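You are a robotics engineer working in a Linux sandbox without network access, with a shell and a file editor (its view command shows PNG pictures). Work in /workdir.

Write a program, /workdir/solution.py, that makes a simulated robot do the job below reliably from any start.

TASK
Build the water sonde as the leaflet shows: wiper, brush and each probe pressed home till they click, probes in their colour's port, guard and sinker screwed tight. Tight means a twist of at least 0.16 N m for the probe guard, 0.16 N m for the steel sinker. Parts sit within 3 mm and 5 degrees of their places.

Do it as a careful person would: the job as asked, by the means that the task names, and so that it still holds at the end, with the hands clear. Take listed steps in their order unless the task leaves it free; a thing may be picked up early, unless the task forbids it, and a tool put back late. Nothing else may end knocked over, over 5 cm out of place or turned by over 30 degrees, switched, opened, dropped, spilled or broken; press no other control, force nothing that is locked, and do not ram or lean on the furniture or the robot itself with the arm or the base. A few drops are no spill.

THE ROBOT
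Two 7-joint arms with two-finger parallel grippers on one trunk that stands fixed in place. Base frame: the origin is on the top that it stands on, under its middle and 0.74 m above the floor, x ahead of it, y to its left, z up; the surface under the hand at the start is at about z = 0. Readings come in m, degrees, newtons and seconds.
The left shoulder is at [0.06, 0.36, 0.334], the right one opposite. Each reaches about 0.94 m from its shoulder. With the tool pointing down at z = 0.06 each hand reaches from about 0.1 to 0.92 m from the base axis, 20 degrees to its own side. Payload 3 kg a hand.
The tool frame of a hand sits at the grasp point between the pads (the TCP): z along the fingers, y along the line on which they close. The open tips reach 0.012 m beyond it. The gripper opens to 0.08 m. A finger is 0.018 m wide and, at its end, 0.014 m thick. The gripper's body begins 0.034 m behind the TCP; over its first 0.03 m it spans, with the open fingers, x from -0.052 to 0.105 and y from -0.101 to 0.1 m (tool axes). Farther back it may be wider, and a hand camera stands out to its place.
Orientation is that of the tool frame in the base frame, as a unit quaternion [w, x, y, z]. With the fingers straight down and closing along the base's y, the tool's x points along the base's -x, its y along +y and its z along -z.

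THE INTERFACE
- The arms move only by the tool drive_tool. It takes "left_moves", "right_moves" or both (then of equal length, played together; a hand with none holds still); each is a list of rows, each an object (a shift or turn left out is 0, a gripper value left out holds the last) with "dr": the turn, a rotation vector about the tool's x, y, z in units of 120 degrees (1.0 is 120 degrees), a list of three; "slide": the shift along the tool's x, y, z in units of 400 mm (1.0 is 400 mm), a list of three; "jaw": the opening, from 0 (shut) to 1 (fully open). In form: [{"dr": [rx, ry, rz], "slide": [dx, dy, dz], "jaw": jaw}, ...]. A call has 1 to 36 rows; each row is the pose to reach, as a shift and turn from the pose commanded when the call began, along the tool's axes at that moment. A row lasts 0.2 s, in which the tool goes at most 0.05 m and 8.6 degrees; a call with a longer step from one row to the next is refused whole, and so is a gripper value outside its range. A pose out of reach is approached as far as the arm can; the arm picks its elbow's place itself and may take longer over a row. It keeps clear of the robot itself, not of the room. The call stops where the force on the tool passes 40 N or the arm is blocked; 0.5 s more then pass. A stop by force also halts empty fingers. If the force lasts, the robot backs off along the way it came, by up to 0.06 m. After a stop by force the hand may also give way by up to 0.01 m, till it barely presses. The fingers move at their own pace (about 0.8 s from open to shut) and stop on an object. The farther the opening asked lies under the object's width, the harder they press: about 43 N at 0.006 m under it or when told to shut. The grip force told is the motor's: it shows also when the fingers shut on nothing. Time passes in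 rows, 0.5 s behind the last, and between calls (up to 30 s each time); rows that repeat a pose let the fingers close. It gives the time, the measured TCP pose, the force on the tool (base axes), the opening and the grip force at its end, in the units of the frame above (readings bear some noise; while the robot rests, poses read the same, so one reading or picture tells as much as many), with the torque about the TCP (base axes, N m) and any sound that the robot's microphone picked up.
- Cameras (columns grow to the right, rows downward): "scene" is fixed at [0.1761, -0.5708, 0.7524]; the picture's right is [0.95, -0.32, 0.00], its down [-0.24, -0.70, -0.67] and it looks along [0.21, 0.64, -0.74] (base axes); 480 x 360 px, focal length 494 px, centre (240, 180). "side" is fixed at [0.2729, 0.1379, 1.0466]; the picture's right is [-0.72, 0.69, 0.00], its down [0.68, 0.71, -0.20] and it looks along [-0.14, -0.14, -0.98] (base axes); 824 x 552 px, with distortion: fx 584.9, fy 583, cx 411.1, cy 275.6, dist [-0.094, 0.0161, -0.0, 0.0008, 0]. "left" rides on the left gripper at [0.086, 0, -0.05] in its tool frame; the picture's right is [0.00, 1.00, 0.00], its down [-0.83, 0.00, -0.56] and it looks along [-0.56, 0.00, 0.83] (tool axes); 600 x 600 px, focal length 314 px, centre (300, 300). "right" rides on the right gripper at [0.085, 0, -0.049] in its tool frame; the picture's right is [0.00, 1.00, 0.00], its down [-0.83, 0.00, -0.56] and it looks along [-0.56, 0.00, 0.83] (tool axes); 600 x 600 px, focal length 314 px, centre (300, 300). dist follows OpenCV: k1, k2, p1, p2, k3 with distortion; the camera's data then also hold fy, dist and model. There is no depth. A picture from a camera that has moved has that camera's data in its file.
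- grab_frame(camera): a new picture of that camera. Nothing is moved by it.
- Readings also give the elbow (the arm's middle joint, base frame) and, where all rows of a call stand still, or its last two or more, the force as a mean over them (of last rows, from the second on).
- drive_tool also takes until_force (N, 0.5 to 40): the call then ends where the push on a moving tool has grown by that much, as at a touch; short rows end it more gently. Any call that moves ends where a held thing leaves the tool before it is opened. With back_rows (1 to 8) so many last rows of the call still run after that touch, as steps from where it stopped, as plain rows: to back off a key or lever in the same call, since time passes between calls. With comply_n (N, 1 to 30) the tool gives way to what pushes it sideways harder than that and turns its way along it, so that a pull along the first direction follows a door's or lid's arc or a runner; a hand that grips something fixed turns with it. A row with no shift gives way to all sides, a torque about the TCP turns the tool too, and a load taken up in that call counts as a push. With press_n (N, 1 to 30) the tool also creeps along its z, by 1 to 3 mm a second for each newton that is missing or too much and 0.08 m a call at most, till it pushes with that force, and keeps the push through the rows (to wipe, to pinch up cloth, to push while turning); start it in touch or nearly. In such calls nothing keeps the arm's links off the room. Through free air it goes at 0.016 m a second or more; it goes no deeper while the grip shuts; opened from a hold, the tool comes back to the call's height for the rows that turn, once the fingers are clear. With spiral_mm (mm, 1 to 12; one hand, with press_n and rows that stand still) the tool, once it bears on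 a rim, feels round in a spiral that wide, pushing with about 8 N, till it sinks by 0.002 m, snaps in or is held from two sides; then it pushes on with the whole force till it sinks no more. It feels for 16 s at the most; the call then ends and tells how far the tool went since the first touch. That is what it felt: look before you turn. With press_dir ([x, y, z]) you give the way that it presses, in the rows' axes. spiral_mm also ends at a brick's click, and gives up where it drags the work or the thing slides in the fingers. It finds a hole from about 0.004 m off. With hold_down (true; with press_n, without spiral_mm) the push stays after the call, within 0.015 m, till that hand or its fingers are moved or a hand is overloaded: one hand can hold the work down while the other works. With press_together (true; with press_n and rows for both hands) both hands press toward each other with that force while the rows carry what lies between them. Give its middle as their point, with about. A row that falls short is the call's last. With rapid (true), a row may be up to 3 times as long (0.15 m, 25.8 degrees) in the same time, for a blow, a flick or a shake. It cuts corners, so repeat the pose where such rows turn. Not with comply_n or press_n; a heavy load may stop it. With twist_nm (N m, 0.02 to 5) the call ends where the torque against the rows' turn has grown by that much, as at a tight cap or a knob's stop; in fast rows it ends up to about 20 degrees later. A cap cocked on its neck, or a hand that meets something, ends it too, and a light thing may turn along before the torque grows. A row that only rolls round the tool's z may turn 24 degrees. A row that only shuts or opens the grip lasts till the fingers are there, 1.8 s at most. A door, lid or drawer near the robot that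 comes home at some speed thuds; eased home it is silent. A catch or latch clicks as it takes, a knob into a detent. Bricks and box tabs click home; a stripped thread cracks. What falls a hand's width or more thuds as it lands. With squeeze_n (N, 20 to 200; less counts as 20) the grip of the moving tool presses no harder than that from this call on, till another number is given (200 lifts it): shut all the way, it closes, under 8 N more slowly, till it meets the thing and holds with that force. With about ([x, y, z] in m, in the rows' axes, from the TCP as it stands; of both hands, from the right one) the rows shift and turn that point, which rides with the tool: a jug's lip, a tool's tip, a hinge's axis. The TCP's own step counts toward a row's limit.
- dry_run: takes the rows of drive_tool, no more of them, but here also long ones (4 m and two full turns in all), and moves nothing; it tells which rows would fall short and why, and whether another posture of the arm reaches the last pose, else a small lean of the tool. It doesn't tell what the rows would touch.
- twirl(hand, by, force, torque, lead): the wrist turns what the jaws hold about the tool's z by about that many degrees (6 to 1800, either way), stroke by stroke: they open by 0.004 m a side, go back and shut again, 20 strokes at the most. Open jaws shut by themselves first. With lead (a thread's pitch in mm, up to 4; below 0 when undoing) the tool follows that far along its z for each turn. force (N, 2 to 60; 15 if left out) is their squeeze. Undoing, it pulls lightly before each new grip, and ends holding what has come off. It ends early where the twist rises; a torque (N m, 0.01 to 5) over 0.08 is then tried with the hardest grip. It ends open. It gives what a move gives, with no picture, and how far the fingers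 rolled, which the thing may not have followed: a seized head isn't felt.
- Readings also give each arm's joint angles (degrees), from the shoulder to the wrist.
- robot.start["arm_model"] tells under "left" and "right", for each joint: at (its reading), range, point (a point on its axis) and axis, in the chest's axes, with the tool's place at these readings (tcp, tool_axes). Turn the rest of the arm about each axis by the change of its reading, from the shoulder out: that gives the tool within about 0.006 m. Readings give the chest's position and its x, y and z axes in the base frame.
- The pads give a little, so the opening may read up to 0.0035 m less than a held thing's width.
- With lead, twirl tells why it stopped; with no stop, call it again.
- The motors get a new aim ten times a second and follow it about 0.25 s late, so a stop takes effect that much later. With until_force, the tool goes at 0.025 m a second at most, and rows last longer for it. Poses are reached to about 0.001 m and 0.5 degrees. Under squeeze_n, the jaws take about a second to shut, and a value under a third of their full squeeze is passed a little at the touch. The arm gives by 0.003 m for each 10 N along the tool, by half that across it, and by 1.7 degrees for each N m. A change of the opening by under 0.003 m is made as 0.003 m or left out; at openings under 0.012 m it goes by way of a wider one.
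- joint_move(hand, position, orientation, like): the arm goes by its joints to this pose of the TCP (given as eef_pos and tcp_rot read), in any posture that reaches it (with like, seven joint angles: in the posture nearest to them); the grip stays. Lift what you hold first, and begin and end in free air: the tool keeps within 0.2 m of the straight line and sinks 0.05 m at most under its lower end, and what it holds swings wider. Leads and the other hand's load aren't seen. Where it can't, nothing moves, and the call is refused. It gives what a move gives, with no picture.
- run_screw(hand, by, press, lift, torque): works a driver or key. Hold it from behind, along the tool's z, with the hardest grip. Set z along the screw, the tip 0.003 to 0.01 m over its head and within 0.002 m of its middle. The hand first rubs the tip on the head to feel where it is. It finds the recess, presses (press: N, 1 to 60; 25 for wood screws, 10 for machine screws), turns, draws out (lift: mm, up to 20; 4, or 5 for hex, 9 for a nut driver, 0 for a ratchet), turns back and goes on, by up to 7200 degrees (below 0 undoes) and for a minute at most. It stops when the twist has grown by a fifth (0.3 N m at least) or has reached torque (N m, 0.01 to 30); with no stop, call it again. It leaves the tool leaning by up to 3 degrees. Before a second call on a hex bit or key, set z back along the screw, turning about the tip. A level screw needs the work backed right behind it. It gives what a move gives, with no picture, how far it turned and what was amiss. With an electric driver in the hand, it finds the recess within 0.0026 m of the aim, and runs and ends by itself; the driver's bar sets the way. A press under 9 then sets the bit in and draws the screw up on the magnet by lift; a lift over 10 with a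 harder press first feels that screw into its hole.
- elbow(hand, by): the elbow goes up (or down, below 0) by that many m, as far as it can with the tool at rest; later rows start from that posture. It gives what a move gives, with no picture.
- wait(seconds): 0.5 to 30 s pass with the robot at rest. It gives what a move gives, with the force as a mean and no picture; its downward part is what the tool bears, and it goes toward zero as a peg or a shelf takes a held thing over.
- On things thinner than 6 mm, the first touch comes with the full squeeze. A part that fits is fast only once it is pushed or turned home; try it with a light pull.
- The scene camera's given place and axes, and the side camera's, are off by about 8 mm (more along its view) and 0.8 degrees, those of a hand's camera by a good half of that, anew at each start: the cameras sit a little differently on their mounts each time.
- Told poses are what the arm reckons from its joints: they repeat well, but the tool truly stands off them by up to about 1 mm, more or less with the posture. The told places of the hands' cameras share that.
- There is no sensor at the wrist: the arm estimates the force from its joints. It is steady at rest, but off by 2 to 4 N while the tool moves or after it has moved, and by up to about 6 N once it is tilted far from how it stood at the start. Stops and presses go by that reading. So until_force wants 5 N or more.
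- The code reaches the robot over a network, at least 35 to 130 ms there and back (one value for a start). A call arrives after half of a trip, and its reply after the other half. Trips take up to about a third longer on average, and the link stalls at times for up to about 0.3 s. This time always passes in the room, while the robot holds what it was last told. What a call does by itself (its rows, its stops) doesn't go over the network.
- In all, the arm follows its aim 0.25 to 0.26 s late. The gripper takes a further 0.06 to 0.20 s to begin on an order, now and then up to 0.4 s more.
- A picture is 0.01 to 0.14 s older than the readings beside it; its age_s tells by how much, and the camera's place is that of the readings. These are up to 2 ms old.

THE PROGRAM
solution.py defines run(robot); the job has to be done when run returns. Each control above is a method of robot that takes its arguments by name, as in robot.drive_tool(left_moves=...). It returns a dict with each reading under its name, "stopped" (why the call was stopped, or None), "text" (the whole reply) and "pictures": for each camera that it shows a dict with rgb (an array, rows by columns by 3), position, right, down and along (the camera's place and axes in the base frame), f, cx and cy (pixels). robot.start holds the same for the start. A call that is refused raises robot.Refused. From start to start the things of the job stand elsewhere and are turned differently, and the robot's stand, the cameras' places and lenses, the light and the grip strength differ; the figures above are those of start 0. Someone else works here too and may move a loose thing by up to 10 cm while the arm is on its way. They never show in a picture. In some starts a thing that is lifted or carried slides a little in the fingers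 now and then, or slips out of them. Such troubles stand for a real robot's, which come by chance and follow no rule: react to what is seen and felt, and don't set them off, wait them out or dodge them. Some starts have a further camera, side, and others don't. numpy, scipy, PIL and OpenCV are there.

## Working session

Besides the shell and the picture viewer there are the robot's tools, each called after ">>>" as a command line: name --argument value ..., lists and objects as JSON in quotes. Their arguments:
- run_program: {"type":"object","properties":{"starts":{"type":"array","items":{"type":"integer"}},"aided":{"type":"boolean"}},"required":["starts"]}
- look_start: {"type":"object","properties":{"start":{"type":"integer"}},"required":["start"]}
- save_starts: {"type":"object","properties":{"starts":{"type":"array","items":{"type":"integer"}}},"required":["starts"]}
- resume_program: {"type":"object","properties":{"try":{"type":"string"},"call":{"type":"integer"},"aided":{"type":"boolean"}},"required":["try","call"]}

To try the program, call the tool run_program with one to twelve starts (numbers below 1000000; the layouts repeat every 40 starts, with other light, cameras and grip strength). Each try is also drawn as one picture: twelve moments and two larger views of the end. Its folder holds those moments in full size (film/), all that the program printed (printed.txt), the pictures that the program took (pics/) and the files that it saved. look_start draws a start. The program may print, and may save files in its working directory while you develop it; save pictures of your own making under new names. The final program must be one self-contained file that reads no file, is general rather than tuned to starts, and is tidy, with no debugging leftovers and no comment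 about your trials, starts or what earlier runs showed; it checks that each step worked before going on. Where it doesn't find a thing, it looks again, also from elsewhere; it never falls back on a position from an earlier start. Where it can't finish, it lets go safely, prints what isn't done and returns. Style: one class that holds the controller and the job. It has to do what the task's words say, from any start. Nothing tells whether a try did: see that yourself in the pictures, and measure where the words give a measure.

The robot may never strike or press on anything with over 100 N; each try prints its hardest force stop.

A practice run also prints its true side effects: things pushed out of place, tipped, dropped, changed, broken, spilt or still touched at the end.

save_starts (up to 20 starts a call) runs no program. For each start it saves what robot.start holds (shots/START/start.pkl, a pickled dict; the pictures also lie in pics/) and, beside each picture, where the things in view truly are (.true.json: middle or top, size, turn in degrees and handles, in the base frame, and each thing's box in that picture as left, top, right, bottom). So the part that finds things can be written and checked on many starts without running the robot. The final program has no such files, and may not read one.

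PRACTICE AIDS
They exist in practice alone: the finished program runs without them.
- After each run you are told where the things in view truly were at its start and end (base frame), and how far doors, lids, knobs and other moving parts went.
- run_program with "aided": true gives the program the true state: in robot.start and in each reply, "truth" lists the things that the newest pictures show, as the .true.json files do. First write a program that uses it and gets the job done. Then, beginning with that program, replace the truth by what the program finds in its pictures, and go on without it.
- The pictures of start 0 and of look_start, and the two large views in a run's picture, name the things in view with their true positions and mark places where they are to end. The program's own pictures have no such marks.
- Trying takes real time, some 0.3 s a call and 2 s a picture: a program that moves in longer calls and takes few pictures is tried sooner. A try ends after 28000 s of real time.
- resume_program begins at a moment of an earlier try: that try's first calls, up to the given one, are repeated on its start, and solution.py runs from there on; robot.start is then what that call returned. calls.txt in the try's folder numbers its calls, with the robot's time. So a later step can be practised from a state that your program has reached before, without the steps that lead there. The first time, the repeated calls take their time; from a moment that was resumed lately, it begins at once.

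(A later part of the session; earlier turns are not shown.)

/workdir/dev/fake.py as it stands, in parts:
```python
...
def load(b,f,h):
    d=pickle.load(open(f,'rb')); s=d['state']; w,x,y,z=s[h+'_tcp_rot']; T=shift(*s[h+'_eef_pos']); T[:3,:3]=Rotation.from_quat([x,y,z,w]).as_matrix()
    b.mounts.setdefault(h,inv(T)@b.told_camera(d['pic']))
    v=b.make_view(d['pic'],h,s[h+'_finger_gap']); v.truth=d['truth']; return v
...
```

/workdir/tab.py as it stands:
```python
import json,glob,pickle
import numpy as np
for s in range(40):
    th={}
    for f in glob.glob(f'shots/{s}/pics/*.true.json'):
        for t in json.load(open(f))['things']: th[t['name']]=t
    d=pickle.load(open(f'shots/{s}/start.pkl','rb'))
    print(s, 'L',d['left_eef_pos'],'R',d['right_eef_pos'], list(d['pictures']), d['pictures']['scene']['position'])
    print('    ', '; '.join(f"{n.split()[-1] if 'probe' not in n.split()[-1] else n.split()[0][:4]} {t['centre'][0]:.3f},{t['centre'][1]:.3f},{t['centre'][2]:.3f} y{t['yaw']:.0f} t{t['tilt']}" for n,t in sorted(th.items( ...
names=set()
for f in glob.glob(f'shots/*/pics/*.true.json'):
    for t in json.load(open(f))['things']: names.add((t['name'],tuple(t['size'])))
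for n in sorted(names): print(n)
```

```bash
cd /workdir; cat src/see.py; cat dev/fake.py; cat dev/t1.py
```

```text
    # ---------------------------------------------------------------- seeing

    def look(self):
        """Takes a picture with the working hand's camera."""
        picture = self.robot.grab_frame(camera=self.hand)["pictures"][self.hand]
        return self.make_view(picture, self.hand, self.read("finger_gap"))

    @staticmethod
    def told_camera(picture):
        pose = shift(*picture["position"])
        axes = np.column_stack([picture["right"], picture["down"], picture["along"]])
        pose[:3, :3] = Rotation.from_matrix(axes).as_matrix()
        return pose

    def make_view(self, picture, hand, gap):
        """A picture without colour cast, with the fingers masked and the table's brightness mapped."""
        told = self.told_camera(picture)
        view = Record(hand=hand, told=told, tool=told @ inv(self.mounts[hand]), f=picture["f"],
                      centre=np.array([picture["cx"], picture["cy"]]) - 0.5, cues={})
        rgb = cv2.GaussianBlur(picture["rgb"].astype(np.float32), (0, 0), 0.7) + 2
        hidden = np.zeros(rgb.shape[:2], np.uint8)
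        palm = np.array([(x, y, -0.0325) for x in (-0.032, 0.032) for y in (-0.101, 0.101)])
        for points in self.fingers(gap) + [palm]:
            outline = self.project(view, place(view.tool, points))
            cv2.fillConvexPoly(hidden, cv2.convexHull(outline.round().astype(np.int32)), 1)
        margin = 5 if hand in self.seats else 25
        view.clear = cv2.dilate(hidden, np.ones((margin, margin), np.uint8)) == 0

        grey = rgb.mean(axis=2)
        plain = view.clear & (np.abs(grey - cv2.blur(grey, (9, 9))) < 0.04 * grey)
        plain &= (grey > 0.6 * np.median(grey[plain])) & (rgb.max(axis=2) < 250)
        cast = self.casts.setdefault(hand, np.median(rgb[plain] / grey[plain, None], axis=0))
        view.rgb = rgb / cast
        view.grey = view.rgb.mean(axis=2)
        share = plain.astype(np.float32)
        view.light = ((cv2.blur(share * view.grey, (151, 151)) + 0.02 * np.median(view.grey[plain]))
                      / (cv2.blur(share, (151, 151)) + 0.02))
        return view

    def camera(self, view):
        return view.told @ self.corrections[view.hand]

    def project(self, view, points):
        local = place(inv(self.camera(view)), points)
        return local[..., :2] / np.maximum(local[..., 2:], 0.005) * view.f + view.centre

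    @staticmethod
    def sample(image, pixels):
        return cv2.remap(image, pixels.astype(np.float32), None, cv2.INTER_LINEAR)

    @staticmethod
    def cue(view, name):
        """Where the view shows a colour: 1 for yes, -1 for no and 0 behind the fingers.
        The cue 'edges' is the gradient of the log brightness instead."""
        if name not in view.cues:
            red, green, blue = cv2.split(view.rgb)
            if name == "edges":
                level = cv2.GaussianBlur(np.log(view.grey + 0.1 * view.light), (0, 0), 0.8)
                view.cues[name] = np.dstack(np.gradient(level)[::-1]) * view.clear[..., None]
                return view.cues[name]
            if name == "dark":
                value = (0.45 - view.grey / view.light) / 0.12
            elif name == "cream":
                warmth = cv2.blur((red - blue) / (red + blue), (3, 3))
                value = np.minimum((warmth - 0.022) / 0.012, (view.grey / view.light - 0.6) / 0.1)
                value = cv2.morphologyEx(value, cv2.MORPH_CLOSE, np.ones((5, 5), np.uint8))
            else:
                chroma = (red - (green + blue) / 2 + 0.866j * (green - blue)) * np.exp(-1j * np.radians(HUES[name]))
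                strength = (chroma.real - 2 * np.abs(chroma.imag)).astype(np.float32)
                peak = cv2.dilate(strength, np.ones((5, 5), np.uint8))
                value = 4 * strength / np.maximum(peak, 0.35 * view.grey + 0.06 * view.light) - 2
            view.cues[name] = (np.clip(value, -1, 1) * view.clear).astype(np.float32)
        return view.cues[name]

    def outlines(self, view, model, pose):
        """The pieces of a model as (weight, polygon in the picture), from far to near."""
        height = place(inv(pose), self.camera(view)[:3, 3])[Z]
        drawn = [p for p in model.pieces if p.weight is not None]
        drawn.sort(key=lambda p: -abs(height - (p.bottom + p.top) / 2))
        pixels = self.project(view, place(pose, [p.corners for p in drawn])).astype(np.float32)
        return [(p.weight, cv2.convexHull(corners)[:, 0]) for p, corners in zip(drawn, pixels)]

    def matcher(self, view, name, pose, reach):
        """A function that rates from 0 to 1 how well poses within reach of this one fit the view."""
        model = MODELS[name]
        cue = self.cue(view, model.cue)
        eye = self.camera(view)[:3, 3]
        distance = norm(pose[:3, 3] - eye)

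        def by_edges(trial):
            values = []
            for weight, outline in self.outlines(view, model, trial):
                if weight > 0:
                    loop = np.vstack([outline, outline[:1]])
                    along = np.r_[0, np.cumsum(norm(np.diff(loop, axis=0), axis=1))]
                    stops = np.linspace(0, along[-1], 48, endpoint=False)
                    points = np.column_stack([np.interp(stops, along, side) for side in loop.T])
                    tangent = np.roll(points, -1, axis=0) - np.roll(points, 1, axis=0)
                    tangent /= norm(tangent, axis=1, keepdims=True) + 1e-9
                    slope = self.sample(cue, points[None])[0]
                    across = np.abs(slope[:, 0] * tangent[:, 1] - slope[:, 1] * tangent[:, 0])
                    lengthwise = np.abs((slope * tangent).sum(axis=1))
                    values.append(np.mean((across - lengthwise) / (across + lengthwise + 0.03)))
            return np.mean(values)

        if model.cue == "edges":
            return by_edges

        pixels = np.vstack([outline for _, outline in self.outlines(view, model, pose)])
        band = 2 + 0.08 * np.ptp(pixels, axis=0).min()
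        border = band + reach * view.f / distance
        corner = pixels.min(axis=0) - border
        extent = pixels.max(axis=0) + border - corner
        scale = min(4, 220 / extent.max())
        size = tuple(int(side) + 1 for side in extent * scale)
        window = cv2.warpAffine(cue, np.c_[scale * np.eye(2), -scale * corner], size)

        def polygon(outline):
            return np.round((outline - corner) * scale * 16).astype(np.int32)

        for other, where in self.things.items():
            if other != name and norm(where[:2, 3] - eye[:2]) < norm(pose[:2, 3] - eye[:2]) and other != "rack":
                for _, outline in self.outlines(view, self.model(other), where):
                    cv2.fillConvexPoly(window, polygon(outline), 0, shift=4)

        def by_area(trial):
            canvas = np.zeros(window.shape, np.float32)
            polygons = [(weight, polygon(outline)) for weight, outline in self.outlines(view, model, trial)]
            cv2.polylines(canvas, [points for _, points in polygons], True, -1, int(2 * band * scale) + 1, shift=4)
            for weight, points in polygons:
                cv2.fillConvexPoly(canvas, points, weight, shift=4)
            inside, outside = np.maximum(canvas, 0), np.maximum(-canvas, 0)
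            return (np.vdot(inside, window) / (inside.sum() + 1) - np.vdot(outside, window) / (outside.sum() + 1)) / 2

        return by_area

    @staticmethod
    def model(name):
        return MODELS[name if name in MODELS else name.split()[0]]

    def fit(self, name, pose, views, reach, pivot=None, freedoms=None, stiffness=0.0):
        """Refines a pose against the views and returns (rating, pose). The pose moves by the listed
        freedoms (three shifts, three turns) of the pivot frame; by default it slides on the table."""
        model = MODELS[name]
        corners = np.vstack([p.corners for p in model.pieces])
        if pivot is None:
            pivot = shift(*place(pose, corners).mean(axis=0))
            freedoms = [0, 1] if pose[Z, Z] > 0.99 and not model.symmetry else [0, 1, 5]
        units = np.where(np.array(freedoms) < 3, 1, 2 / np.ptp(corners, axis=0).max())
        matchers = [self.matcher(view, name, pose, 2 * reach) for view in views]
        local = inv(pivot) @ pose

        def moved(values):
            vector = np.zeros(6)
            vector[freedoms] = values * units
            return pivot @ motion(vector) @ local

        def loss(values):
            trial = moved(values)
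            return stiffness * (values @ values) - np.mean([match(trial) for match in matchers])

        count = len(freedoms)
        steps = np.linspace(-reach, reach, 9 if model.cue == "edges" else 3)
        values = min((np.r_[a, b, np.zeros(count - 2)] for a in steps for b in steps), key=loss)
        for size in (steps[1] - steps[0]) * np.array([0.5, 0.15]):
            simplex = values + np.vstack([np.zeros(count), size * np.eye(count)])
            result = minimize(loss, values, method="Nelder-Mead", options=dict(
                initial_simplex=simplex, xatol=size / 20, fatol=1, maxfev=50 * count))
            values = result.x
        return -result.fun, moved(values)

    @staticmethod
    def grid(centre, radius, step, height):
        offsets = np.arange(-radius, radius + step / 2, step)
        x, y = np.meshgrid(centre[X] + offsets, centre[Y] + offsets)
        return np.dstack([x, y, np.full_like(x, height)])

    @staticmethod
    def peaks(evidence, points, spacing, count):
        """The grid points of the highest local maxima."""
        kernel = np.ones((2 * int(spacing) + 3,) * 2, np.uint8)
        tops = (evidence >= cv2.dilate(evidence, kernel)) & (evidence > np.median(evidence) + 1e-3)
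        return points[tops][np.argsort(-evidence[tops])[:count]]

    def seeds(self, name, rest, views, centre, radius):
        """Places near the centre where the views agree that such a thing might lie."""
        model = MODELS[name]
        corners = place(rest, np.vstack([p.corners for p in model.pieces if p.weight and p.weight > 0]))
        size = np.sort(np.ptp(corners, axis=0))[1]
        if model.cue == "edges":
            step, face = 0.0015, model.pieces[-1]
            points = self.grid(centre, radius, step, corners[:, Z].max())
            evidence = np.zeros(points.shape[:2], np.float32)
            for view in views:
                level = self.sample(np.log(view.grey + 0.1 * view.light), self.project(view, points))
                slope = np.nan_to_num(np.dstack(np.gradient(level)[::-1]))
                for angle in np.radians(np.arange(0, 360, 20)):
                    ray = np.array([np.cos(angle), np.sin(angle)], np.float32)
                    across, lengthwise = np.abs(slope @ ray), np.abs(slope @ (ray[::-1] * np.float32([-1, 1])))
                    evidence += cv2.warpAffine((across - lengthwise) / (across + lengthwise + 0.03),
                                               np.c_[np.eye(2), -ray * face.radius / step], evidence.shape)
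        else:
            step = max(0.002, size / 20)
            points = self.grid(centre, radius, step, corners[:, Z].mean())
            evidence = np.mean([np.maximum(self.sample(self.cue(view, model.cue), self.project(view, points)), 0)
                                for view in views], axis=0)
            evidence = cv2.GaussianBlur(evidence ** 2, (0, 0), size / step / 3)
        evidence[(norm(points[..., :2] - centre[:2], axis=2) > radius) | (points[..., X] < 0)] = 0
        middle = corners.mean(axis=0)
        return [shift(*seed[:2]) for seed in self.peaks(evidence, points, size / step / 2, 12)
                if self.distance(seed[None], (name, "rack")).min() > 0 or name.endswith("ring")][:6], middle, size

    def find(self, name, views, centre, radius, rests=None):
        """The best (rating, pose) for a thing that rests within radius of the centre."""
        model, found = MODELS[name], [(0.0, None)]
        for rest in rests or model.rests:
            seeds, middle, size = self.seeds(name, rest, views, np.asarray(centre), radius)
            span = model.symmetry if rest[Z, Z] > 0.99 else 360
            reach = min(size / 3, 0.03)
            for seed in seeds:
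                poses = [seed @ turn(Z, yaw) @ shift(*-middle[:2]) @ rest for yaw in range(0, span or 1, 20)]
                ratings = [sum(self.matcher(view, name, pose, 0)(pose) for view in views) for pose in poses]
                tops = [k for k in np.argsort(ratings)[::-1]
                        if ratings[k] >= max(ratings[k - 1], ratings[(k + 1) % len(poses)])]
                found += [self.fit(name, poses[k], views, reach) for k in tops[:2]]
        return max(found, key=lambda result: result[0])
import sys,pickle,glob,time
import numpy as np
src=open('/workdir/src/head.py').read()+'''
class SondeBuilder:
    def __init__(self):
        self.things={}; self.seats={}; self.casts={}; self.corrections={h:np.eye(4) for h in SHOULDERS}; self.mounts={}
    @staticmethod
    def fingers(gap):
        return [(points + [0, gap / 2, 0]) * [1, side, 1] for points in FINGER for side in (1, -1)]
    def distance(self, points, skip=()):
        solids = FIXTURES + [(pose, self.model(name).pieces) for name, pose in self.things.items() if name not in skip]
        nearest = np.full(len(points), np.inf)
        for pose, pieces in solids:
            local = place(inv(pose), points)
            for p in pieces:
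                flat = np.abs(local[:, :2]) - p.half + p.radius
                side = norm(np.maximum(flat, 0), axis=1) + np.minimum(flat.max(axis=1), 0) - p.radius
                end = np.maximum(p.bottom - local[:, Z], local[:, Z] - p.top)
                nearest = np.minimum(nearest, np.where((side > 0) & (end > 0), np.hypot(side, end), np.maximum(side, end)))
        return nearest
'''+open('/workdir/src/see.py').read()
exec(compile(src,'src','exec'))
np.set_printoptions(precision=4,suppress=True,linewidth=200)
def load(b,f,h):
    d=pickle.load(open(f,'rb')); s=d['state']; w,x,y,z=s[h+'_tcp_rot']; T=shift(*s[h+'_eef_pos']); T[:3,:3]=Rotation.from_quat([x,y,z,w]).as_matrix()
    b.mounts.setdefault(h,inv(T)@b.told_camera(d['pic']))
    v=b.make_view(d['pic'],h,s[h+'_finger_gap']); v.truth=d['truth']; return v
def draw(b,view,items,s=2):
    im=np.clip(view.rgb[...,::-1]*170/np.median(view.light),0,255).astype(np.uint8); im[~view.clear]//=2; im=cv2.resize(im,None,fx=s,fy=s,interpolation=cv2.INTER_CUBIC)
    for n,p in items:
        if p is not None:
            for w,o in b.outlines(view,b.model(n),p): cv2.polylines(im,[np.round(((o+.5)*s-.5)*16).astype(np.int32)],True,(0,255,255),1,cv2.LINE_AA,4)
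    return im[::-1,::-1]
from fake import *
NM={'brush':'wiper brush','guard':'probe guard','sinker':'steel sinker','purple probe':'nitrate probe','leaflet':'leaflet'}
ims=[]
for s,ks in((42,(1,2,3)),(44,(1,2,3)),(48,(1,2,3)),(49,(0,1))):
    b=SondeBuilder(); V=[load(b,f'/workdir/runs/015_start{s}/v{k}.pkl','right') for k in ks]
    T=[t for v in V for t in v.truth]; c=[0.3,-0.53 if s==49 else 0]; items=[]
    for n in NM:
        t0=time.time(); q,p=b.find(n,V,[0.55,c[1]] if n=='leaflet' else c,0.25 if n=='leaflet' else 0.48); t=min((t for t in T if t['name']==NM[n]),key=lambda t:abs(t['centre'][1]-c[1]))
        mid=place(p,[0,0,0.0655 if n=='guard' else 0])
        print(s,n,round(q,2),mid[:2],(mid-t['centre'])[:2]*1e3,round(bearing(p[:2,Y])-90),t['yaw'],round(time.time()-t0,1)); items.append((n,p))
    ims.append(draw(b,V[1 if s!=49 else 0],items,s=1.4))
cv2.imwrite('/tmp/g.png',np.vstack([np.hstack(ims[:2]),np.hstack(ims[2:])]))
```

```bash
cd /workdir; cat dev/base.py; cat dev/kin.py; cat dev/ba.py; cat dev/ex11.py; cat dev/tab.py
```

```text
import numpy as np, cv2, pickle, json
from scipy.spatial.transform import Rotation as Rot
def q2R(q): return Rot.from_quat([q[1],q[2],q[3],q[0]]).as_matrix()
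def R2q(R):
    q=Rot.from_matrix(R).as_quat(); return [float(q[3]),float(q[0]),float(q[1]),float(q[2])]
def rot(axis,deg):
    a=np.array(axis,float); return Rot.from_rotvec(a/np.linalg.norm(a)*np.radians(deg)).as_matrix()
DOWN=np.diag([-1.,1,-1])
def down(yaw=0,pitch=0): return rot([0,0,1],yaw)@rot([0,1,0],-pitch)@DOWN
CAM=np.array([0.0855,0,-0.0495]); ALONG=np.array([-0.562,0,0.827])
class B:
    def __init__(s,robot):
        s.r=robot; s.last=robot.start; s.n=0
        s.cmd={h:(np.array(s.last[h+'_eef_pos']),q2R(s.last[h+'_tcp_rot'])) for h in('left','right')}
    def pose(s,h): return np.array(s.last[h+'_eef_pos']),q2R(s.last[h+'_tcp_rot'])
    def sync(s,h): s.cmd[h]=s.pose(h)
    def rows(s,h,p,R,step=0.04,ang=8,jaw=None,hold=0):
        p0,R0=s.cmd[h]; d=R0.T@(np.array(p)-p0); rv=Rot.from_matrix(R0.T@R).as_rotvec()
        n=max(1,int(np.ceil(max(np.linalg.norm(d)/step,np.degrees(np.linalg.norm(rv))/ang))))
        out=[]
        for k in list(range(1,n+1))+[n]*hold:
            r={'dr':(np.degrees(rv)*k/n/120).tolist(),'slide':(d*k/n/0.4).tolist()}
            if jaw is not None: r['jaw']=jaw
            out.append(r)
        return out
    def move(s,h,p,R,step=0.04,ang=8,jaw=None,hold=0,**kw):
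        rows=s.rows(h,p,R,step,ang,jaw,hold)
        if len(rows)>36:
            p0,R0=s.cmd[h]; rv=Rot.from_matrix(R0.T@R).as_rotvec()
            s.move(h,(p0+p)/2,R0@Rot.from_rotvec(rv/2).as_matrix(),step,ang,jaw,0,**kw)
            if s.last['stopped']: return s.last
            return s.move(h,p,R,step,ang,jaw,hold,**kw)
        s.last=s.r.drive_tool(**{h+'_moves':rows},**kw)
        s.cmd[h]=(np.array(p,float),R)
        if s.last['stopped'] or 'press_n' in kw or 'comply_n' in kw: s.sync(h)
        return s.last
    def view(s,h,target,dist,yaw=0,pitch=0):
        R=down(yaw,pitch); p=np.array(target)-dist*(R@ALONG)-R@CAM
        return p,R
    def pic(s,cam,name=None):
        r=s.r.grab_frame(camera=cam); pc=r['pictures'][cam]
        if name: pickle.dump({'pic':pc,'truth':r.get('truth'),'state':{k:v for k,v in s.last.items() if k not in('pictures','arm_model')}},open(name+'.pkl','wb')); cv2.imwrite(name+'.png',pc['rgb'][...,::-1])
        return pc
    def show(s,tag,h):
        l=s.last; print(tag,'t',l['time'],'p',l[h+'_eef_pos'],'F',l[h+'_force'],'T',l[h+'_wrist_torque'],'gap',l[h+'_finger_gap'],'gf',l[h+'_grasp_force'],'q',l[h+'_joint angles'],'stop',l['stopped'])
def log(b,tag,h):
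    l=b.last; known=('time','left_','right_','chest','left j','right j','stops so')
    extra=[x[:260] for x in l['text'].split('\n') if not x.startswith(known)]
    print(f"{tag:6s} t{l['time']} p{l[h+'_eef_pos']} F{l[h+'_force']} T{l[h+'_wrist_torque']} gap{l[h+'_finger_gap']} gf{l[h+'_grasp_force']}",*extra)
def thing(b,name,cam='side'):
    for t in b.r.grab_frame(camera=cam)['truth']:
        if t['name']==name: return t
def tr(b,name):
    for t in b.last.get('truth') or []:
        if t['name']==name: return {k:t[k] for k in('centre','yaw','tilt','foot_top_z')}
SH={'left':np.array([0.06,0.36,0.334]),'right':np.array([0.06,-0.36,0.334])}
SG={'left':np.array([-1,1,-1,1,-1,1,-1.]),'right':np.ones(7)}
LIM=np.array([[-164.0,164.0],[-99.0,99.0],[-164.0,164.0],[6.0,174.0],[-164.0,164.0],[-33.0,179.0],[-209.0,119.0]])
UP=np.array([0.0825,0,0.316]); FO=np.array([-0.0825,0,0.384]); TO=np.array([-0.088,0,0.207])
def Rz(a):
    a=np.asarray(a,float); c,s=np.cos(a),np.sin(a); M=np.zeros(a.shape+(3,3)); M[...,0,0]=c;M[...,1,1]=c;M[...,0,1]=-s;M[...,1,0]=s;M[...,2,2]=1; return M
def Ry(a):
    a=np.asarray(a,float); c,s=np.cos(a),np.sin(a); M=np.zeros(a.shape+(3,3)); M[...,0,0]=c;M[...,2,2]=c;M[...,0,2]=s;M[...,2,0]=-s;M[...,1,1]=1; return M
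def fk(h,q):
    q=np.radians(np.atleast_2d(q)*SG[h])
    R3=Rz(q[:,0])@Ry(q[:,1])@Rz(q[:,2]); E=SH[h]+R3@UP; R4=R3@Ry(q[:,3]); W=E+R4@FO; R6=R4@Rz(q[:,4])@Ry(q[:,5])
    return E,W,W+R6@TO,R6@Rz(q[:,6])
def ik(h,p,R,step=3):
    q7=np.radians(np.arange(LIM[6,0],LIM[6,1],step))*SG[h][6]
    R6=R@Rz(-q7); v=p-R6@TO-SH[h]; d2=(v**2).sum(1)
    c=(d2-UP@UP-FO@FO)/(2*np.linalg.norm(UP)*np.linalg.norm(FO))
    with np.errstate(invalid='ignore'):
        q4=np.arccos(c)+np.arctan2(UP[0],UP[2])-np.arctan2(FO[0],FO[2])
        v4=Ry(-q4)@UP+FO; v6=np.einsum('nji,nj->ni',R6,v)
        sp=np.arccos(v4[:,2]/np.hypot(v6[:,0],v6[:,2]))
    out=[]
    for sg in(1,-1):
        q6=sg*sp-np.arctan2(v6[:,0],v6[:,2]); w=np.einsum('nij,nj->ni',Ry(q6),v6)
        q5=np.arctan2(0*q6,v4[:,0])-np.arctan2(w[:,1],w[:,0])
        R3=R6@Ry(-q6)@Rz(-q5)@Ry(-q4)
        for s2 in(1,-1):
            q=np.stack([np.arctan2(s2*R3[:,1,2],s2*R3[:,0,2]),s2*np.arccos(np.clip(R3[:,2,2],-1,1)),np.arctan2(s2*R3[:,2,1],-s2*R3[:,2,0]),q4,q5,q6,q7],1)
            q=np.degrees(q)*SG[h]; mid=LIM.mean(1); out.append((q-mid+180)%360-180+mid)
    q=np.vstack(out); q=q[np.isfinite(q).all(1)]
    return q[((q>LIM[:,0])&(q<LIM[:,1])).all(1)]
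def best(h,p,R,margin=6):
    q=ik(h,np.array(p,float),R)
    if not len(q): return None
    m=np.minimum(q-LIM[:,0],LIM[:,1]-q)
    E=fk(h,q)[0]
    cost=(np.clip(25-m,0,None)**2).sum(1)/100+(q[:,2]/60)**2+(q[:,4]/90)**2-3*E[:,2]
    cost[m.min(1)<margin]+=100
    return q[cost.argmin()]
def jm(b,h,p,R,q=None):
    q=best(h,p,R) if q is None else q
    b.last=b.r.joint_move(hand=h,position=[float(x) for x in p],orientation=R2q(R),like=[float(x) for x in q]); b.cmd[h]=(np.array(p,float),R)
    if b.last['stopped']: b.sync(h)
    return q
import sys,glob; sys.path.insert(0,'/workdir/dev')
from base import *
from scipy.optimize import least_squares
np.set_printoptions(precision=4,suppress=True,linewidth=200)
HUE={'red':0,'yellow':47,'green':135,'blue':218,'purple':275}
def cam(pc,x=np.zeros(6)):
    R=np.stack([pc['right'],pc['down'],pc['along']],1); u,_,vt=np.linalg.svd(R); R=u@vt
    return pc['position']+R@x[:3],R@Rot.from_rotvec(x[3:]).as_matrix()
def proj(pc,P,x=np.zeros(6)):
    c,R=cam(pc,x); v=(np.asarray(P)-c)@R
    return v[...,:2]/v[...,2:]*pc['f']+[pc['cx']-.5,pc['cy']-.5]
def back(pc,uv,z,x=np.zeros(6)):
    c,R=cam(pc,x); uv=np.asarray(uv,float); d=np.concatenate([(uv-[pc['cx']-.5,pc['cy']-.5])/pc['f'],np.ones(uv.shape[:-1]+(1,))],-1)@R.T
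    return c+d*((z-c[2])/d[...,2:])
def rect(pc,c,half,res,x=np.zeros(6),img=None):
    g=np.arange(-half,half+res/2,res); X,Y=np.meshgrid(g,g)
    uv=proj(pc,np.stack([c[0]+X,c[1]+Y,c[2]+0*X],-1),x).astype(np.float32)
    return cv2.remap(pc['rgb'] if img is None else img,uv[...,0],uv[...,1],cv2.INTER_LINEAR),X,Y
def rings(pc,c):
    rgb=pc['rgb'].astype(np.float32); w=np.median(rgb[250:].reshape(-1,3),0) if 0 else np.median(rgb[:450].reshape(-1,3)/rgb[:450].reshape(-1,3).mean(1,keepdims=True).clip(1),0)
    im,X,Y=rect(pc,c,0.055,0.00025,img=rgb/w)
    hsv=cv2.cvtColor(im/255,cv2.COLOR_RGB2HSV); ch=im.max(2)-im.min(2); out={}
    for n,h in HUE.items():
        m=(abs((hsv[...,0]-h+180)%360-180)<20)&(ch>18)&(hsv[...,1]>0.2)
        k=cv2.filter2D(m.astype(np.float32),-1,(np.hypot(*np.mgrid[-32:33,-32:33])<32).astype(np.float32)*np.where(np.hypot(*np.mgrid[-32:33,-32:33])>19,1,-1).astype(np.float32))
        j,i=np.unravel_index(k.argmax(),k.shape); cx,cy=i,j
        for it in range(3):
            a=np.linspace(0,2*np.pi,48,endpoint=False); r=np.arange(12,42,0.5)
            pr=cv2.remap(cv2.GaussianBlur(ch,(0,0),1),(cx+np.cos(a)[:,None]*r).astype(np.float32),(cy+np.sin(a)[:,None]*r).astype(np.float32),cv2.INTER_LINEAR)
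            pk=pr[:,18:36].max(1,keepdims=True); wv=np.clip(pr/pk-0.3,0,0.5); rm=(wv*r).sum(1)/wv.sum(1)
            A=np.stack([np.cos(a),np.sin(a),np.ones_like(a)],1); s=np.linalg.lstsq(A,rm,rcond=None)[0]; cx+=s[0]; cy+=s[1]
        P=[c[0]-0.055+cx*0.00025,c[1]-0.055+cy*0.00025,c[2]]
        out[n]=(proj(pc,P),s[2]*0.25,np.std(rm-A@s)*0.25,np.median(hsv[...,0][m&(np.hypot(X-P[0]+c[0],Y-P[1]+c[1])<0.008)]))
    return out
if __name__=='__main__':
  for h in('right','left'):
    ds=[pickle.load(open(f,'rb')) for f in sorted(glob.glob(f'runs/006_start0/c{h}*.pkl'))]
    c=np.array([0.298,-0.001,0.098]); 
    for rep in range(2):
      obs=[rings(d['pic'],c) for d in ds]
      def res(v):
        P=np.c_[v[7:].reshape(5,2),np.full(5,v[6])]
        return np.concatenate([(proj(d['pic'],P,v[:6])-[o[n][0] for n in HUE]).ravel() for d,o in zip(ds,obs)]+[v[:3]/0.005*0.5,v[3:6]/0.01*0.5])
      v0=np.r_[np.zeros(6),c[2],np.tile(c[:2],5)]; r=least_squares(res,v0,x_scale=0.001); v=r.x
      P=v[7:].reshape(5,2); c=np.r_[P.mean(0),v[6]]
    print(h,'t mm',v[:3]*1e3,'r deg',np.degrees(v[3:6]),'c',c,'rad',np.linalg.norm(P-c[:2],axis=1),'ang',np.degrees(np.arctan2(*(P-c[:2]).T[::-1])))
    print('sd',np.sqrt(np.diag(np.linalg.inv(r.jac.T@r.jac)))[:7]*0.5e3)
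    e=r.fun[:-6].reshape(-1,5,2); print('mean err per view',e.mean(1).round(2).tolist(),'within',(e-e.mean(1,keepdims=True)).std())
    print({n:np.round(np.mean([o[n][1:] for o in obs],0),2) for n in HUE})
    np.save(f'/tmp/cal0_{h}.npy',v[:6])
def run(robot):
    b=B(robot); np.set_printoptions(precision=4,suppress=True,linewidth=200)
    up={h+'_moves':b.rows(h,[*b.cmd[h][0][:2],0.45],b.cmd[h][1],step=abs(0.45-b.cmd[h][0][2])/4+1e-6) for h in('left','right')}
    b.last=robot.drive_tool(**up); b.sync('left'); b.sync('right'); log(b,'up','right')
    q=np.array([60,0,-100,100,0,80,0.]); E,W,p,R=fk('left',q); jm(b,'left',p[0],R[0],q); b.show('park','left')
    h='right'
    for k,(x,y,yaw) in enumerate([(0.3,-0.5,0),(0.27,-0.25,0),(0.24,-0.02,0),(0.26,0.2,0)]):
        b.move(h,[x,y,0.43],down(yaw,-10),step=0.05); b.show('v',h); log(b,'v',h); b.pic(h,f'v{k}')
    b.pic('scene','scene')cat: dev/tab.py: No such file or directory
```

```bash
cd /workdir; cat tab.py; python tab.py | cut -c1-260; ls runs/015_start42 shots/0; python - <<'E'
import pickle
d=pickle.load(open('/workdir/runs/015_start42/v2.pkl','rb'))
for t in d['truth']: print(t)
E
```

```text
import json,glob,pickle
import numpy as np
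for s in range(40):
    th={}
    for f in glob.glob(f'shots/{s}/pics/*.true.json'):
        for t in json.load(open(f))['things']: th[t['name']]=t
    d=pickle.load(open(f'shots/{s}/start.pkl','rb'))
    print(s, 'L',d['left_eef_pos'],'R',d['right_eef_pos'], list(d['pictures']), d['pictures']['scene']['position'])
    print('    ', '; '.join(f"{n.split()[-1] if 'probe' not in n.split()[-1] else n.split()[0][:4]} {t['centre'][0]:.3f},{t['centre'][1]:.3f},{t['centre'][2]:.3f} y{t['yaw']:.0f} t{t['tilt']}" for n,t in sorted(th.items()) if n in ('wiper motor','wiper brush','probe guard','steel sinker','leaflet','probe block','sonde')))
names=set()
for f in glob.glob(f'shots/*/pics/*.true.json'):
    for t in json.load(open(f))['things']: names.add((t['name'],tuple(t['size'])))
for n in sorted(names): print(n)
0 L [0.4727, 0.3528, 0.3412] R [0.5695, -0.0378, 0.3528] ['scene', 'right', 'left', 'side'] [ 0.1761 -0.5708  0.7524]
     leaflet 0.585,-0.033,0.133 y-85 t0; guard 0.354,-0.145,0.043 y-6 t90; sinker 0.207,-0.021,0.011 y79 t0; brush 0.186,-0.161,0.008 y125 t0; motor 0.170,0.113,0.052 y-76 t0
1 L [0.4629, 0.2249, 0.307] R [0.4775, -0.1928, 0.3246] ['scene', 'right', 'left', 'side'] [ 0.4862 -0.613   0.8097]
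     leaflet 0.510,0.127,0.133 y-86 t0; block 0.190,0.142,0.011 y-60 t0; guard 0.450,-0.244,0.043 y-127 t90; sinker 0.248,-0.133,0.011 y33 t0; brush 0.132,-0.220,0.008 y-68 t0; motor 0.193,0.086,0.052 y-60 t0
2 L [0.5547, 0.0762, 0.3452] R [0.5116, -0.4474, 0.3551] ['scene', 'right', 'left', 'side'] [ 0.9829 -0.1836  0.6741]
     leaflet 0.598,-0.118,0.133 y-90 t0; guard 0.453,-0.049,0.043 y28 t90; sinker 0.285,-0.263,0.011 y-150 t0; brush 0.367,-0.378,0.008 y-130 t0; motor 0.134,0.088,0.052 y-112 t0
3 L [0.4747, 0.2699, 0.3201] R [0.6185, -0.2298, 0.3916] ['scene', 'right', 'left', 'side'] [ 0.0709 -0.6972  0.6859]
     leaflet 0.605,-0.030,0.133 y-88 t0; block 0.278,0.160,0.011 y-56 t0; guard 0.310,-0.117,0.043 y71 t90; sinker 0.418,-0.256,0.011 y-75 t0; brush 0.411,-0.022,0.008 y171 t0; motor 0.285,0.105,0.052 y-56 t0
4 L [0.4592, 0.2934, 0.3462] R [0.5443, -0.2102, 0.319] ['scene', 'right', 'left', 'side'] [0.0675 0.7298 0.6096]
     leaflet 0.511,0.035,0.133 y-97 t0; block 0.288,0.239,0.011 y-88 t0; guard 0.185,-0.171,0.043 y20 t90; sinker 0.376,-0.227,0.011 y84 t0; brush 0.292,-0.291,0.008 y155 t0; motor 0.265,0.188,0.052 y-88 t0
5 L [0.5222, 0.316, 0.3895] R [0.5564, -0.0649, 0.3093] ['scene', 'right', 'left', 'side'] [ 0.4828 -0.5353  0.8572]
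     leaflet 0.552,0.097,0.133 y-85 t0; guard 0.239,-0.182,0.043 y-26 t90; sinker 0.419,-0.259,0.011 y99 t0; brush 0.385,0.193,0.008 y69 t0; motor 0.220,0.108,0.052 y-72 t0
6 L [0.6215, 0.2816, 0.3226] R [0.617, -0.2336, 0.3375] ['scene', 'right', 'left', 'side'] [-0.1098 -0.0323  0.8774]
     leaflet 0.527,0.017,0.133 y-99 t0; guard 0.223,-0.332,0.043 y-3 t90; sinker 0.135,-0.025,0.011 y33 t0; brush 0.323,-0.185,0.008 y162 t0; motor 0.259,0.100,0.052 y-110 t0
7 L [0.5987, 0.2467, 0.3752] R [0.5041, -0.2967, 0.3885] ['scene', 'right', 'left', 'side'] [-0.2457  0.3784  0.8884]
     leaflet 0.577,-0.067,0.133 y-85 t0; guard 0.413,-0.393,0.043 y-99 t90; sinker 0.199,-0.170,0.011 y120 t0; brush 0.333,0.088,0.008 y81 t0; motor 0.171,-0.014,0.052 y-67 t0
8 L [0.5087, 0.344, 0.2961] R [0.5564, -0.0621, 0.3401] ['scene', 'right', 'left', 'side'] [ 0.3009 -0.6294  0.7705]
     leaflet 0.541,0.047,0.133 y-88 t0; guard 0.144,-0.006,0.043 y-147 t90; sinker 0.493,-0.222,0.011 y-131 t0; brush 0.327,-0.225,0.008 y-29 t0; motor 0.199,0.227,0.052 y-120 t0
9 L [0.5216, -0.0175, 0.3731] R [0.3754, -0.4422, 0.3739] ['scene', 'right', 'left', 'side'] [ 0.0391 -1.1355  0.6885]
     leaflet 0.604,-0.550,0.133 y-90 t0; block 0.279,-0.349,0.011 y-74 t0; guard 0.403,-0.688,0.043 y-82 t90; sinker 0.248,-0.694,0.011 y115 t0; brush 0.383,-0.382,0.008 y-70 t0; motor 0.269,-0.404,0.052 y-74 t0
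10 L [0.4274, 0.4096, 0.3575] R [0.4825, -0.0494, 0.3583] ['scene', 'right', 'left', 'side'] [ 1.2332 -0.2627  0.9419]
     leaflet 0.483,0.201,0.133 y-80 t0; guard 0.318,-0.115,0.043 y161 t90; sinker 0.193,-0.217,0.011 y64 t0; brush 0.480,-0.291,0.008 y-146 t0; motor 0.177,0.249,0.052 y-120 t0
11 L [0.5087, 0.4785, 0.3813] R [0.4825, -0.0493, 0.3738] ['scene', 'right', 'left', 'side'] [0.2689 0.7253 0.8738]
     leaflet 0.604,0.740,0.133 y-90 t0; guard 0.216,-0.179,0.043 y156 t90; sinker 0.483,-0.193,0.011 y-15 t0; brush 0.440,0.070,0.008 y-120 t0; motor 0.335,0.214,0.052 y-114 t0
12 L [0.5159, 0.4564, 0.3454] R [0.5854, 0.0074, 0.3092] ['scene', 'right', 'left', 'side'] [0.7315 0.4393 0.902 ]
     leaflet 0.562,0.137,0.133 y-81 t0; guard 0.367,-0.187,0.043 y121 t90; sinker 0.215,-0.268,0.011 y-81 t0; brush 0.381,-0.021,0.008 y0 t0; motor 0.233,0.211,0.052 y-92 t0
13 L [0.4997, 0.45, 0.3313] R [0.5148, -0.107, 0.3408] ['scene', 'right', 'left', 'side'] [-0.338  -0.2541  0.8687]
     leaflet 0.604,0.740,0.133 y-90 t0; guard 0.171,-0.215,0.043 y-23 t90; sinker 0.198,-0.026,0.011 y47 t0; brush 0.372,-0.103,0.008 y94 t0; motor 0.151,0.118,0.052 y-118 t0
14 L [0.5507, -0.0985, 0.3125] R [0.4292, -0.5171, 0.3355] ['scene', 'right', 'left', 'side'] [-0.0545 -0.9674  0.7697]
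     leaflet 0.604,0.190,0.133 y-90 t0; block 0.334,-0.356,0.011 y-100 t0; guard 0.231,-0.670,0.043 y52 t90; sinker 0.413,-0.667,0.011 y-64 t0; brush 0.433,-0.386,0.008 y67 t0; motor 0.301,-0.401,0.052 y-100 t0
15 L [0.498, 0.4511, 0.3199] R [0.6431, 0.0128, 0.3413] ['scene', 'right', 'left', 'side'] [ 0.7177 -0.3988  0.7802]
     leaflet 0.609,0.013,0.133 y-89 t0; guard 0.238,-0.190,0.043 y122 t90; sinker 0.441,-0.195,0.011 y169 t0; brush 0.422,0.165,0.008 y-144 t0; motor 0.160,0.164,0.052 y-109 t0
16 L [0.5571, 0.4191, 0.2875] R [0.5678, -0.0588, 0.3471] ['scene', 'right', 'left', 'side'] [ 0.1674 -0.6849  0.6159]
     leaflet 0.604,0.740,0.133 y-90 t0; guard 0.320,-0.170,0.043 y40 t90; sinker 0.195,-0.246,0.011 y168 t0; brush 0.414,0.053,0.008 y-155 t0; motor 0.371,0.162,0.052 y-74 t0
17 L [0.5039, 0.1968, 0.3751] R [0.5601, -0.2156, 0.3356] ['scene', 'right', 'left', 'side'] [ 0.3021 -0.7222  0.644 ]
     leaflet 0.511,0.105,0.133 y-76 t0; block 0.249,0.194,0.011 y-68 t0; guard 0.218,-0.135,0.043 y-52 t90; sinker 0.526,-0.181,0.011 y99 t0; brush 0.414,-0.239,0.008 y-171 t0; motor 0.245,0.138,0.052 y-68 t0
18 L [0.4525, 0.2996, 0.3364] R [0.563, -0.1101, 0.3481] ['scene', 'right', 'left', 'side'] [ 0.5293 -0.4631  0.8411]
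     leaflet 0.589,-0.005,0.133 y-89 t0; block 0.273,0.240,0.011 y-102 t0; guard 0.254,-0.135,0.043 y-65 t90; sinker 0.364,-0.272,0.011 y-179 t0; brush 0.400,0.022,0.008 y126 t0; motor 0.238,0.196,0.052 y-102 t0
19 L [0.4777, 0.357, 0.3334] R [0.5908, -0.1103, 0.379] ['scene', 'right', 'left', 'side'] [0.1878 0.7107 0.7279]
     leaflet 0.552,0.103,0.133 y-82 t0; guard 0.142,-0.094,0.043 y-85 t90; sinker 0.423,-0.287,0.011 y-17 t0; brush 0.174,0.080,0.008 y34 t0; motor 0.271,0.109,0.052 y-93 t0
20 L [0.6172, 0.2386, 0.3444] R [0.5373, -0.2725, 0.3004] ['scene', 'right', 'left', 'side'] [-0.1272  0.3343  0.8854]
     leaflet 0.561,0.007,0.133 y-83 t0; guard 0.571,-0.336,0.043 y142 t90; sinker 0.292,-0.229,0.011 y87 t0; brush 0.397,-0.261,0.008 y-26 t0; motor 0.241,0.125,0.052 y-126 t0
21 L [0.5567, 0.4101, 0.3164] R [0.5375, -0.0313, 0.2998] ['scene', 'right', 'left', 'side'] [ 0.0774 -0.6498  0.6253]
     leaflet 0.604,0.740,0.133 y-90 t0; guard 0.435,-0.070,0.043 y21 t90; sinker 0.456,-0.208,0.011 y104 t0; brush 0.434,0.142,0.008 y25 t0; motor 0.285,0.148,0.052 y-79 t0
22 L [0.5906, 0.3172, 0.3777] R [0.5014, -0.1213, 0.363] ['scene', 'right', 'left', 'side'] [ 0.0024 -0.5888  0.7339]
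     leaflet 0.604,-0.038,0.133 y-91 t0; block 0.404,0.126,0.011 y-93 t0; guard 0.394,-0.123,0.043 y-1 t90; sinker 0.231,-0.128,0.011 y1 t0; brush 0.208,-0.013,0.008 y107 t0; motor 0.377,0.077,0.052 y-93 t0
23 L [0.6025, 0.3114, 0.3597] R [0.6437, -0.1581, 0.3686] ['scene', 'right', 'left', 'side'] [ 0.5856 -0.5396  0.8067]
     leaflet 0.549,0.018,0.133 y-92 t0; guard 0.111,-0.169,0.043 y135 t90; sinker 0.361,-0.181,0.011 y40 t0; brush 0.352,-0.053,0.008 y61 t0; motor 0.252,0.100,0.052 y-69 t0
24 L [0.5642, 0.3963, 0.3671] R [0.4791, -0.0742, 0.363] ['scene', 'right', 'left', 'side'] [-0.2329 -0.3043  0.8294]
     leaflet 0.604,0.740,0.133 y-90 t0; guard 0.193,0.096,0.043 y92 t90; sinker 0.310,-0.096,0.011 y133 t0; brush 0.520,-0.253,0.008 y133 t0; motor 0.305,0.205,0.052 y-81 t0
25 L [0.5905, 0.2155, 0.3452] R [0.6061, -0.1746, 0.381] ['scene', 'right', 'left', 'side'] [ 0.6872 -0.5722  0.7568]
     leaflet 0.597,-0.080,0.133 y-87 t0; guard 0.182,-0.124,0.043 y-1 t90; sinker 0.424,0.028,0.011 y-122 t0; brush 0.364,-0.272,0.008 y126 t0; motor 0.227,0.093,0.052 y-89 t0
26 L [0.4521, 0.3305, 0.3025] R [0.6232, -0.039, 0.3476] ['scene', 'right', 'left', 'side'] [ 0.7457 -0.4493  0.696 ]
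     leaflet 0.515,-0.113,0.133 y-94 t0; guard 0.188,-0.020,0.043 y-1 t90; sinker 0.196,-0.226,0.011 y65 t0; brush 0.453,0.176,0.008 y37 t0; motor 0.184,0.095,0.052 y-84 t0
27 L [0.6742, 0.1676, 0.3905] R [0.5545, -0.2652, 0.3835] ['scene', 'right', 'left', 'side'] [ 0.4782 -0.7089  0.8822]
     leaflet 0.610,0.007,0.133 y-89 t0; guard 0.428,-0.189,0.043 y-13 t90; sinker 0.356,-0.345,0.011 y-132 t0; brush 0.268,-0.197,0.008 y-61 t0; motor 0.162,0.091,0.052 y-71 t0
28 L [0.602, 0.3392, 0.3445] R [0.524, -0.1099, 0.3927] ['scene', 'right', 'left', 'side'] [1.0006 0.0297 0.7757]
     leaflet 0.604,0.018,0.133 y-91 t0; guard 0.376,-0.124,0.043 y-69 t90; sinker 0.137,-0.178,0.011 y67 t0; brush 0.455,-0.288,0.008 y87 t0; motor 0.159,0.217,0.052 y-127 t0
29 L [0.5754, 0.3337, 0.3761] R [0.5573, -0.1635, 0.3072] ['scene', 'right', 'left', 'side'] [ 0.5316 -0.9916  1.0667]
     leaflet 0.604,0.640,0.133 y-90 t0; guard 0.296,-0.352,0.043 y-57 t90; sinker 0.127,-0.088,0.011 y-85 t0; brush 0.395,-0.026,0.008 y-74 t0; motor 0.223,0.043,0.052 y-122 t0
30 L [0.6248, 0.3034, 0.3466] R [0.6162, -0.139, 0.3915] ['scene', 'right', 'left', 'side'] [ 0.3404 -0.727   0.771 ]
     leaflet 0.612,0.012,0.133 y-89 t0; guard 0.405,0.152,0.043 y68 t90; sinker 0.182,-0.283,0.011 y-18 t0; brush 0.302,-0.155,0.008 y18 t0; motor 0.190,0.165,0.052 y-113 t0
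31 L [0.4892, 0.3307, 0.3141] R [0.6067, -0.1646, 0.2906] ['scene', 'right', 'left', 'side'] [ 0.2592 -0.7062  0.7519]
     leaflet 0.591,-0.041,0.133 y-87 t0; guard 0.337,-0.351,0.043 y-104 t90; sinker 0.155,-0.140,0.011 y174 t0; brush 0.307,-0.119,0.008 y176 t0; motor 0.236,0.126,0.052 y-91 t0
32 L [0.4728, 0.4774, 0.2876] R [0.5207, -0.0295, 0.3426] ['scene', 'right', 'left', 'side'] [ 0.5728 -0.5839  0.6561]
     leaflet 0.589,-0.092,0.133 y-93 t0; guard 0.406,0.013,0.043 y7 t90; sinker 0.358,-0.231,0.011 y-78 t0; brush 0.345,0.248,0.008 y-163 t0; motor 0.203,0.107,0.052 y-87 t0
33 L [0.4843, 0.0311, 0.3734] R [0.4747, -0.4027, 0.3192] ['scene', 'right', 'left', 'side'] [-0.1959  0.3438  0.905 ]
     leaflet 0.494,0.028,0.133 y-88 t0; guard 0.269,-0.240,0.043 y130 t90; sinker 0.470,-0.389,0.011 y-104 t0; brush 0.371,-0.271,0.008 y-91 t0; motor 0.160,0.065,0.052 y-58 t0
34 L [0.5548, 0.2859, 0.3705] R [0.6049, -0.1787, 0.3749] ['scene', 'right', 'left', 'side'] [0.2471 0.6292 0.8126]
     leaflet 0.604,0.000,0.133 y-90 t0; guard 0.411,0.096,0.043 y169 t90; sinker 0.267,-0.165,0.011 y-50 t0; brush 0.357,-0.264,0.008 y-75 t0; motor 0.228,0.147,0.052 y-67 t0
35 L [0.5887, 0.3614, 0.3122] R [0.6403, -0.177, 0.3676] ['scene', 'right', 'left', 'side'] [ 0.5983 -0.6216  0.8116]
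     leaflet 0.604,0.740,0.133 y-90 t0; guard 0.100,-0.180,0.043 y-43 t90; sinker 0.394,-0.118,0.011 y-128 t0; brush 0.433,-0.334,0.008 y50 t0; motor 0.227,0.158,0.052 y-96 t0
36 L [0.5322, 0.2902, 0.3781] R [0.5447, -0.2085, 0.3694] ['scene', 'right', 'left', 'side'] [ 0.2219 -0.6696  0.7882]
     leaflet 0.548,0.087,0.133 y-83 t0; block 0.307,0.164,0.011 y-73 t0; guard 0.333,-0.171,0.043 y30 t90; sinker 0.168,-0.235,0.011 y74 t0; brush 0.120,-0.090,0.008 y-138 t0; motor 0.298,0.109,0.052 y-73 t0
37 L [0.5083, 0.339, 0.3657] R [0.5773, -0.1339, 0.2894] ['scene', 'right', 'left', 'side'] [0.3953 0.6455 0.7745]
     leaflet 0.579,0.010,0.133 y-86 t0; block 0.324,0.166,0.011 y-117 t0; guard 0.203,-0.124,0.043 y144 t90; sinker 0.322,-0.217,0.011 y-80 t0; brush 0.391,-0.090,0.008 y145 t0; motor 0.279,0.132,0.052 y-117 t0
38 L [0.4954, 0.4824, 0.3702] R [0.5937, 0.0222, 0.338] ['scene', 'right', 'left', 'side'] [0.0576 0.7588 0.7989]
     leaflet 0.599,0.091,0.133 y-90 t0; guard 0.400,-0.039,0.043 y139 t90; sinker 0.284,-0.083,0.011 y86 t0; brush 0.255,-0.292,0.008 y54 t0; motor 0.205,0.270,0.052 y-125 t0
39 L [0.4987, 0.2761, 0.3566] R [0.5853, -0.1628, 0.3315] ['scene', 'right', 'left', 'side'] [ 0.1163 -1.1165  0.8149]
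     leaflet 0.588,0.025,0.133 y-92 t0; guard 0.264,-0.183,0.043 y58 t90; sinker 0.371,-0.345,0.011 y135 t0; brush 0.394,0.117,0.008 y-108 t0; motor 0.163,0.103,0.052 y-73 t0
('acidity probe', (0.014, 0.014, 0.074))
('bleed knob', (0.026, 0.026, 0.019))
('cartridge block', (0.18, 0.095, 0.018))
('conductivity probe', (0.014, 0.014, 0.074))
('extraction cartridge', (0.021, 0.021, 0.075))
('flow valve', (0.017, 0.017, 0.031))
('leaflet', (0.42, 0.193, 0.265))
('nitrate probe', (0.014, 0.014, 0.074))
('oxygen probe', (0.014, 0.014, 0.074))
('probe block', (0.15, 0.1, 0.022))
('probe guard', (0.085, 0.085, 0.131))
('steel sinker', (0.042, 0.042, 0.022))
('turbidity probe', (0.014, 0.014, 0.074))
('vacuum gauge', (0.044, 0.044, 0.033))
('wiper brush', (0.068, 0.015, 0.015))
('wiper motor', (0.015, 0.015, 0.084))
runs/015_start42:
calls.txt
film
film.png
pics
printed.txt
scene.pkl
scene.png
solution.py
v0.pkl
v0.png
v1.pkl
v1.png
v2.pkl
v2.png
v3.pkl
v3.png

shots/0:
pics
start.pkl
{'name': 'wiper motor', 'centre': [0.134, 0.088, 0.052], 'size': [0.015, 0.015, 0.084], 'yaw': -112.0, 'tilt': 0, 'foot_top_z': [0.01, 0.094]}
{'name': 'acidity probe', 'centre': [0.199, 0.116, 0.047], 'size': [0.014, 0.014, 0.074], 'yaw': -112.0, 'tilt': 0, 'foot_top_z': [0.01, 0.084]}
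{'name': 'conductivity probe', 'centre': [0.171, 0.181, 0.047], 'size': [0.014, 0.014, 0.074], 'yaw': -112.0, 'tilt': 0, 'foot_top_z': [0.01, 0.084]}
{'name': 'oxygen probe', 'centre': [0.18, 0.07, 0.047], 'size': [0.014, 0.014, 0.074], 'yaw': -112.0, 'tilt': 0, 'foot_top_z': [0.01, 0.084]}
{'name': 'turbidity probe', 'centre': [0.152, 0.135, 0.047], 'size': [0.014, 0.014, 0.074], 'yaw': -112.0, 'tilt': 0, 'foot_top_z': [0.01, 0.084]}
{'name': 'nitrate probe', 'centre': [0.217, 0.162, 0.047], 'size': [0.014, 0.014, 0.074], 'yaw': -112.0, 'tilt': 0, 'foot_top_z': [0.01, 0.084]}
{'name': 'wiper brush', 'centre': [0.367, -0.378, 0.008], 'size': [0.068, 0.015, 0.015], 'yaw': -130.0, 'tilt': 0, 'foot_top_z': [0.0, 0.015]}
{'name': 'probe guard', 'centre': [0.453, -0.049, 0.043], 'size': [0.085, 0.085, 0.131], 'yaw': 28.0, 'tilt': 90, 'foot_top_z': [-0.007, 0.092]}
{'name': 'steel sinker', 'centre': [0.285, -0.263, 0.011], 'size': [0.042, 0.042, 0.022], 'yaw': -150.0, 'tilt': 0, 'foot_top_z': [0.0, 0.022]}
{'name': 'leaflet', 'centre': [0.604, 0.64, 0.133], 'size': [0.42, 0.193, 0.265], 'yaw': -90.0, 'tilt': 0, 'foot_top_z': [0.0, 0.265]}
{'name': 'probe block', 'centre': [0.175, 0.125, 0.011], 'size': [0.15, 0.1, 0.022], 'yaw': -112.0, 'tilt': 0, 'foot_top_z': [0.0, 0.022]}
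```

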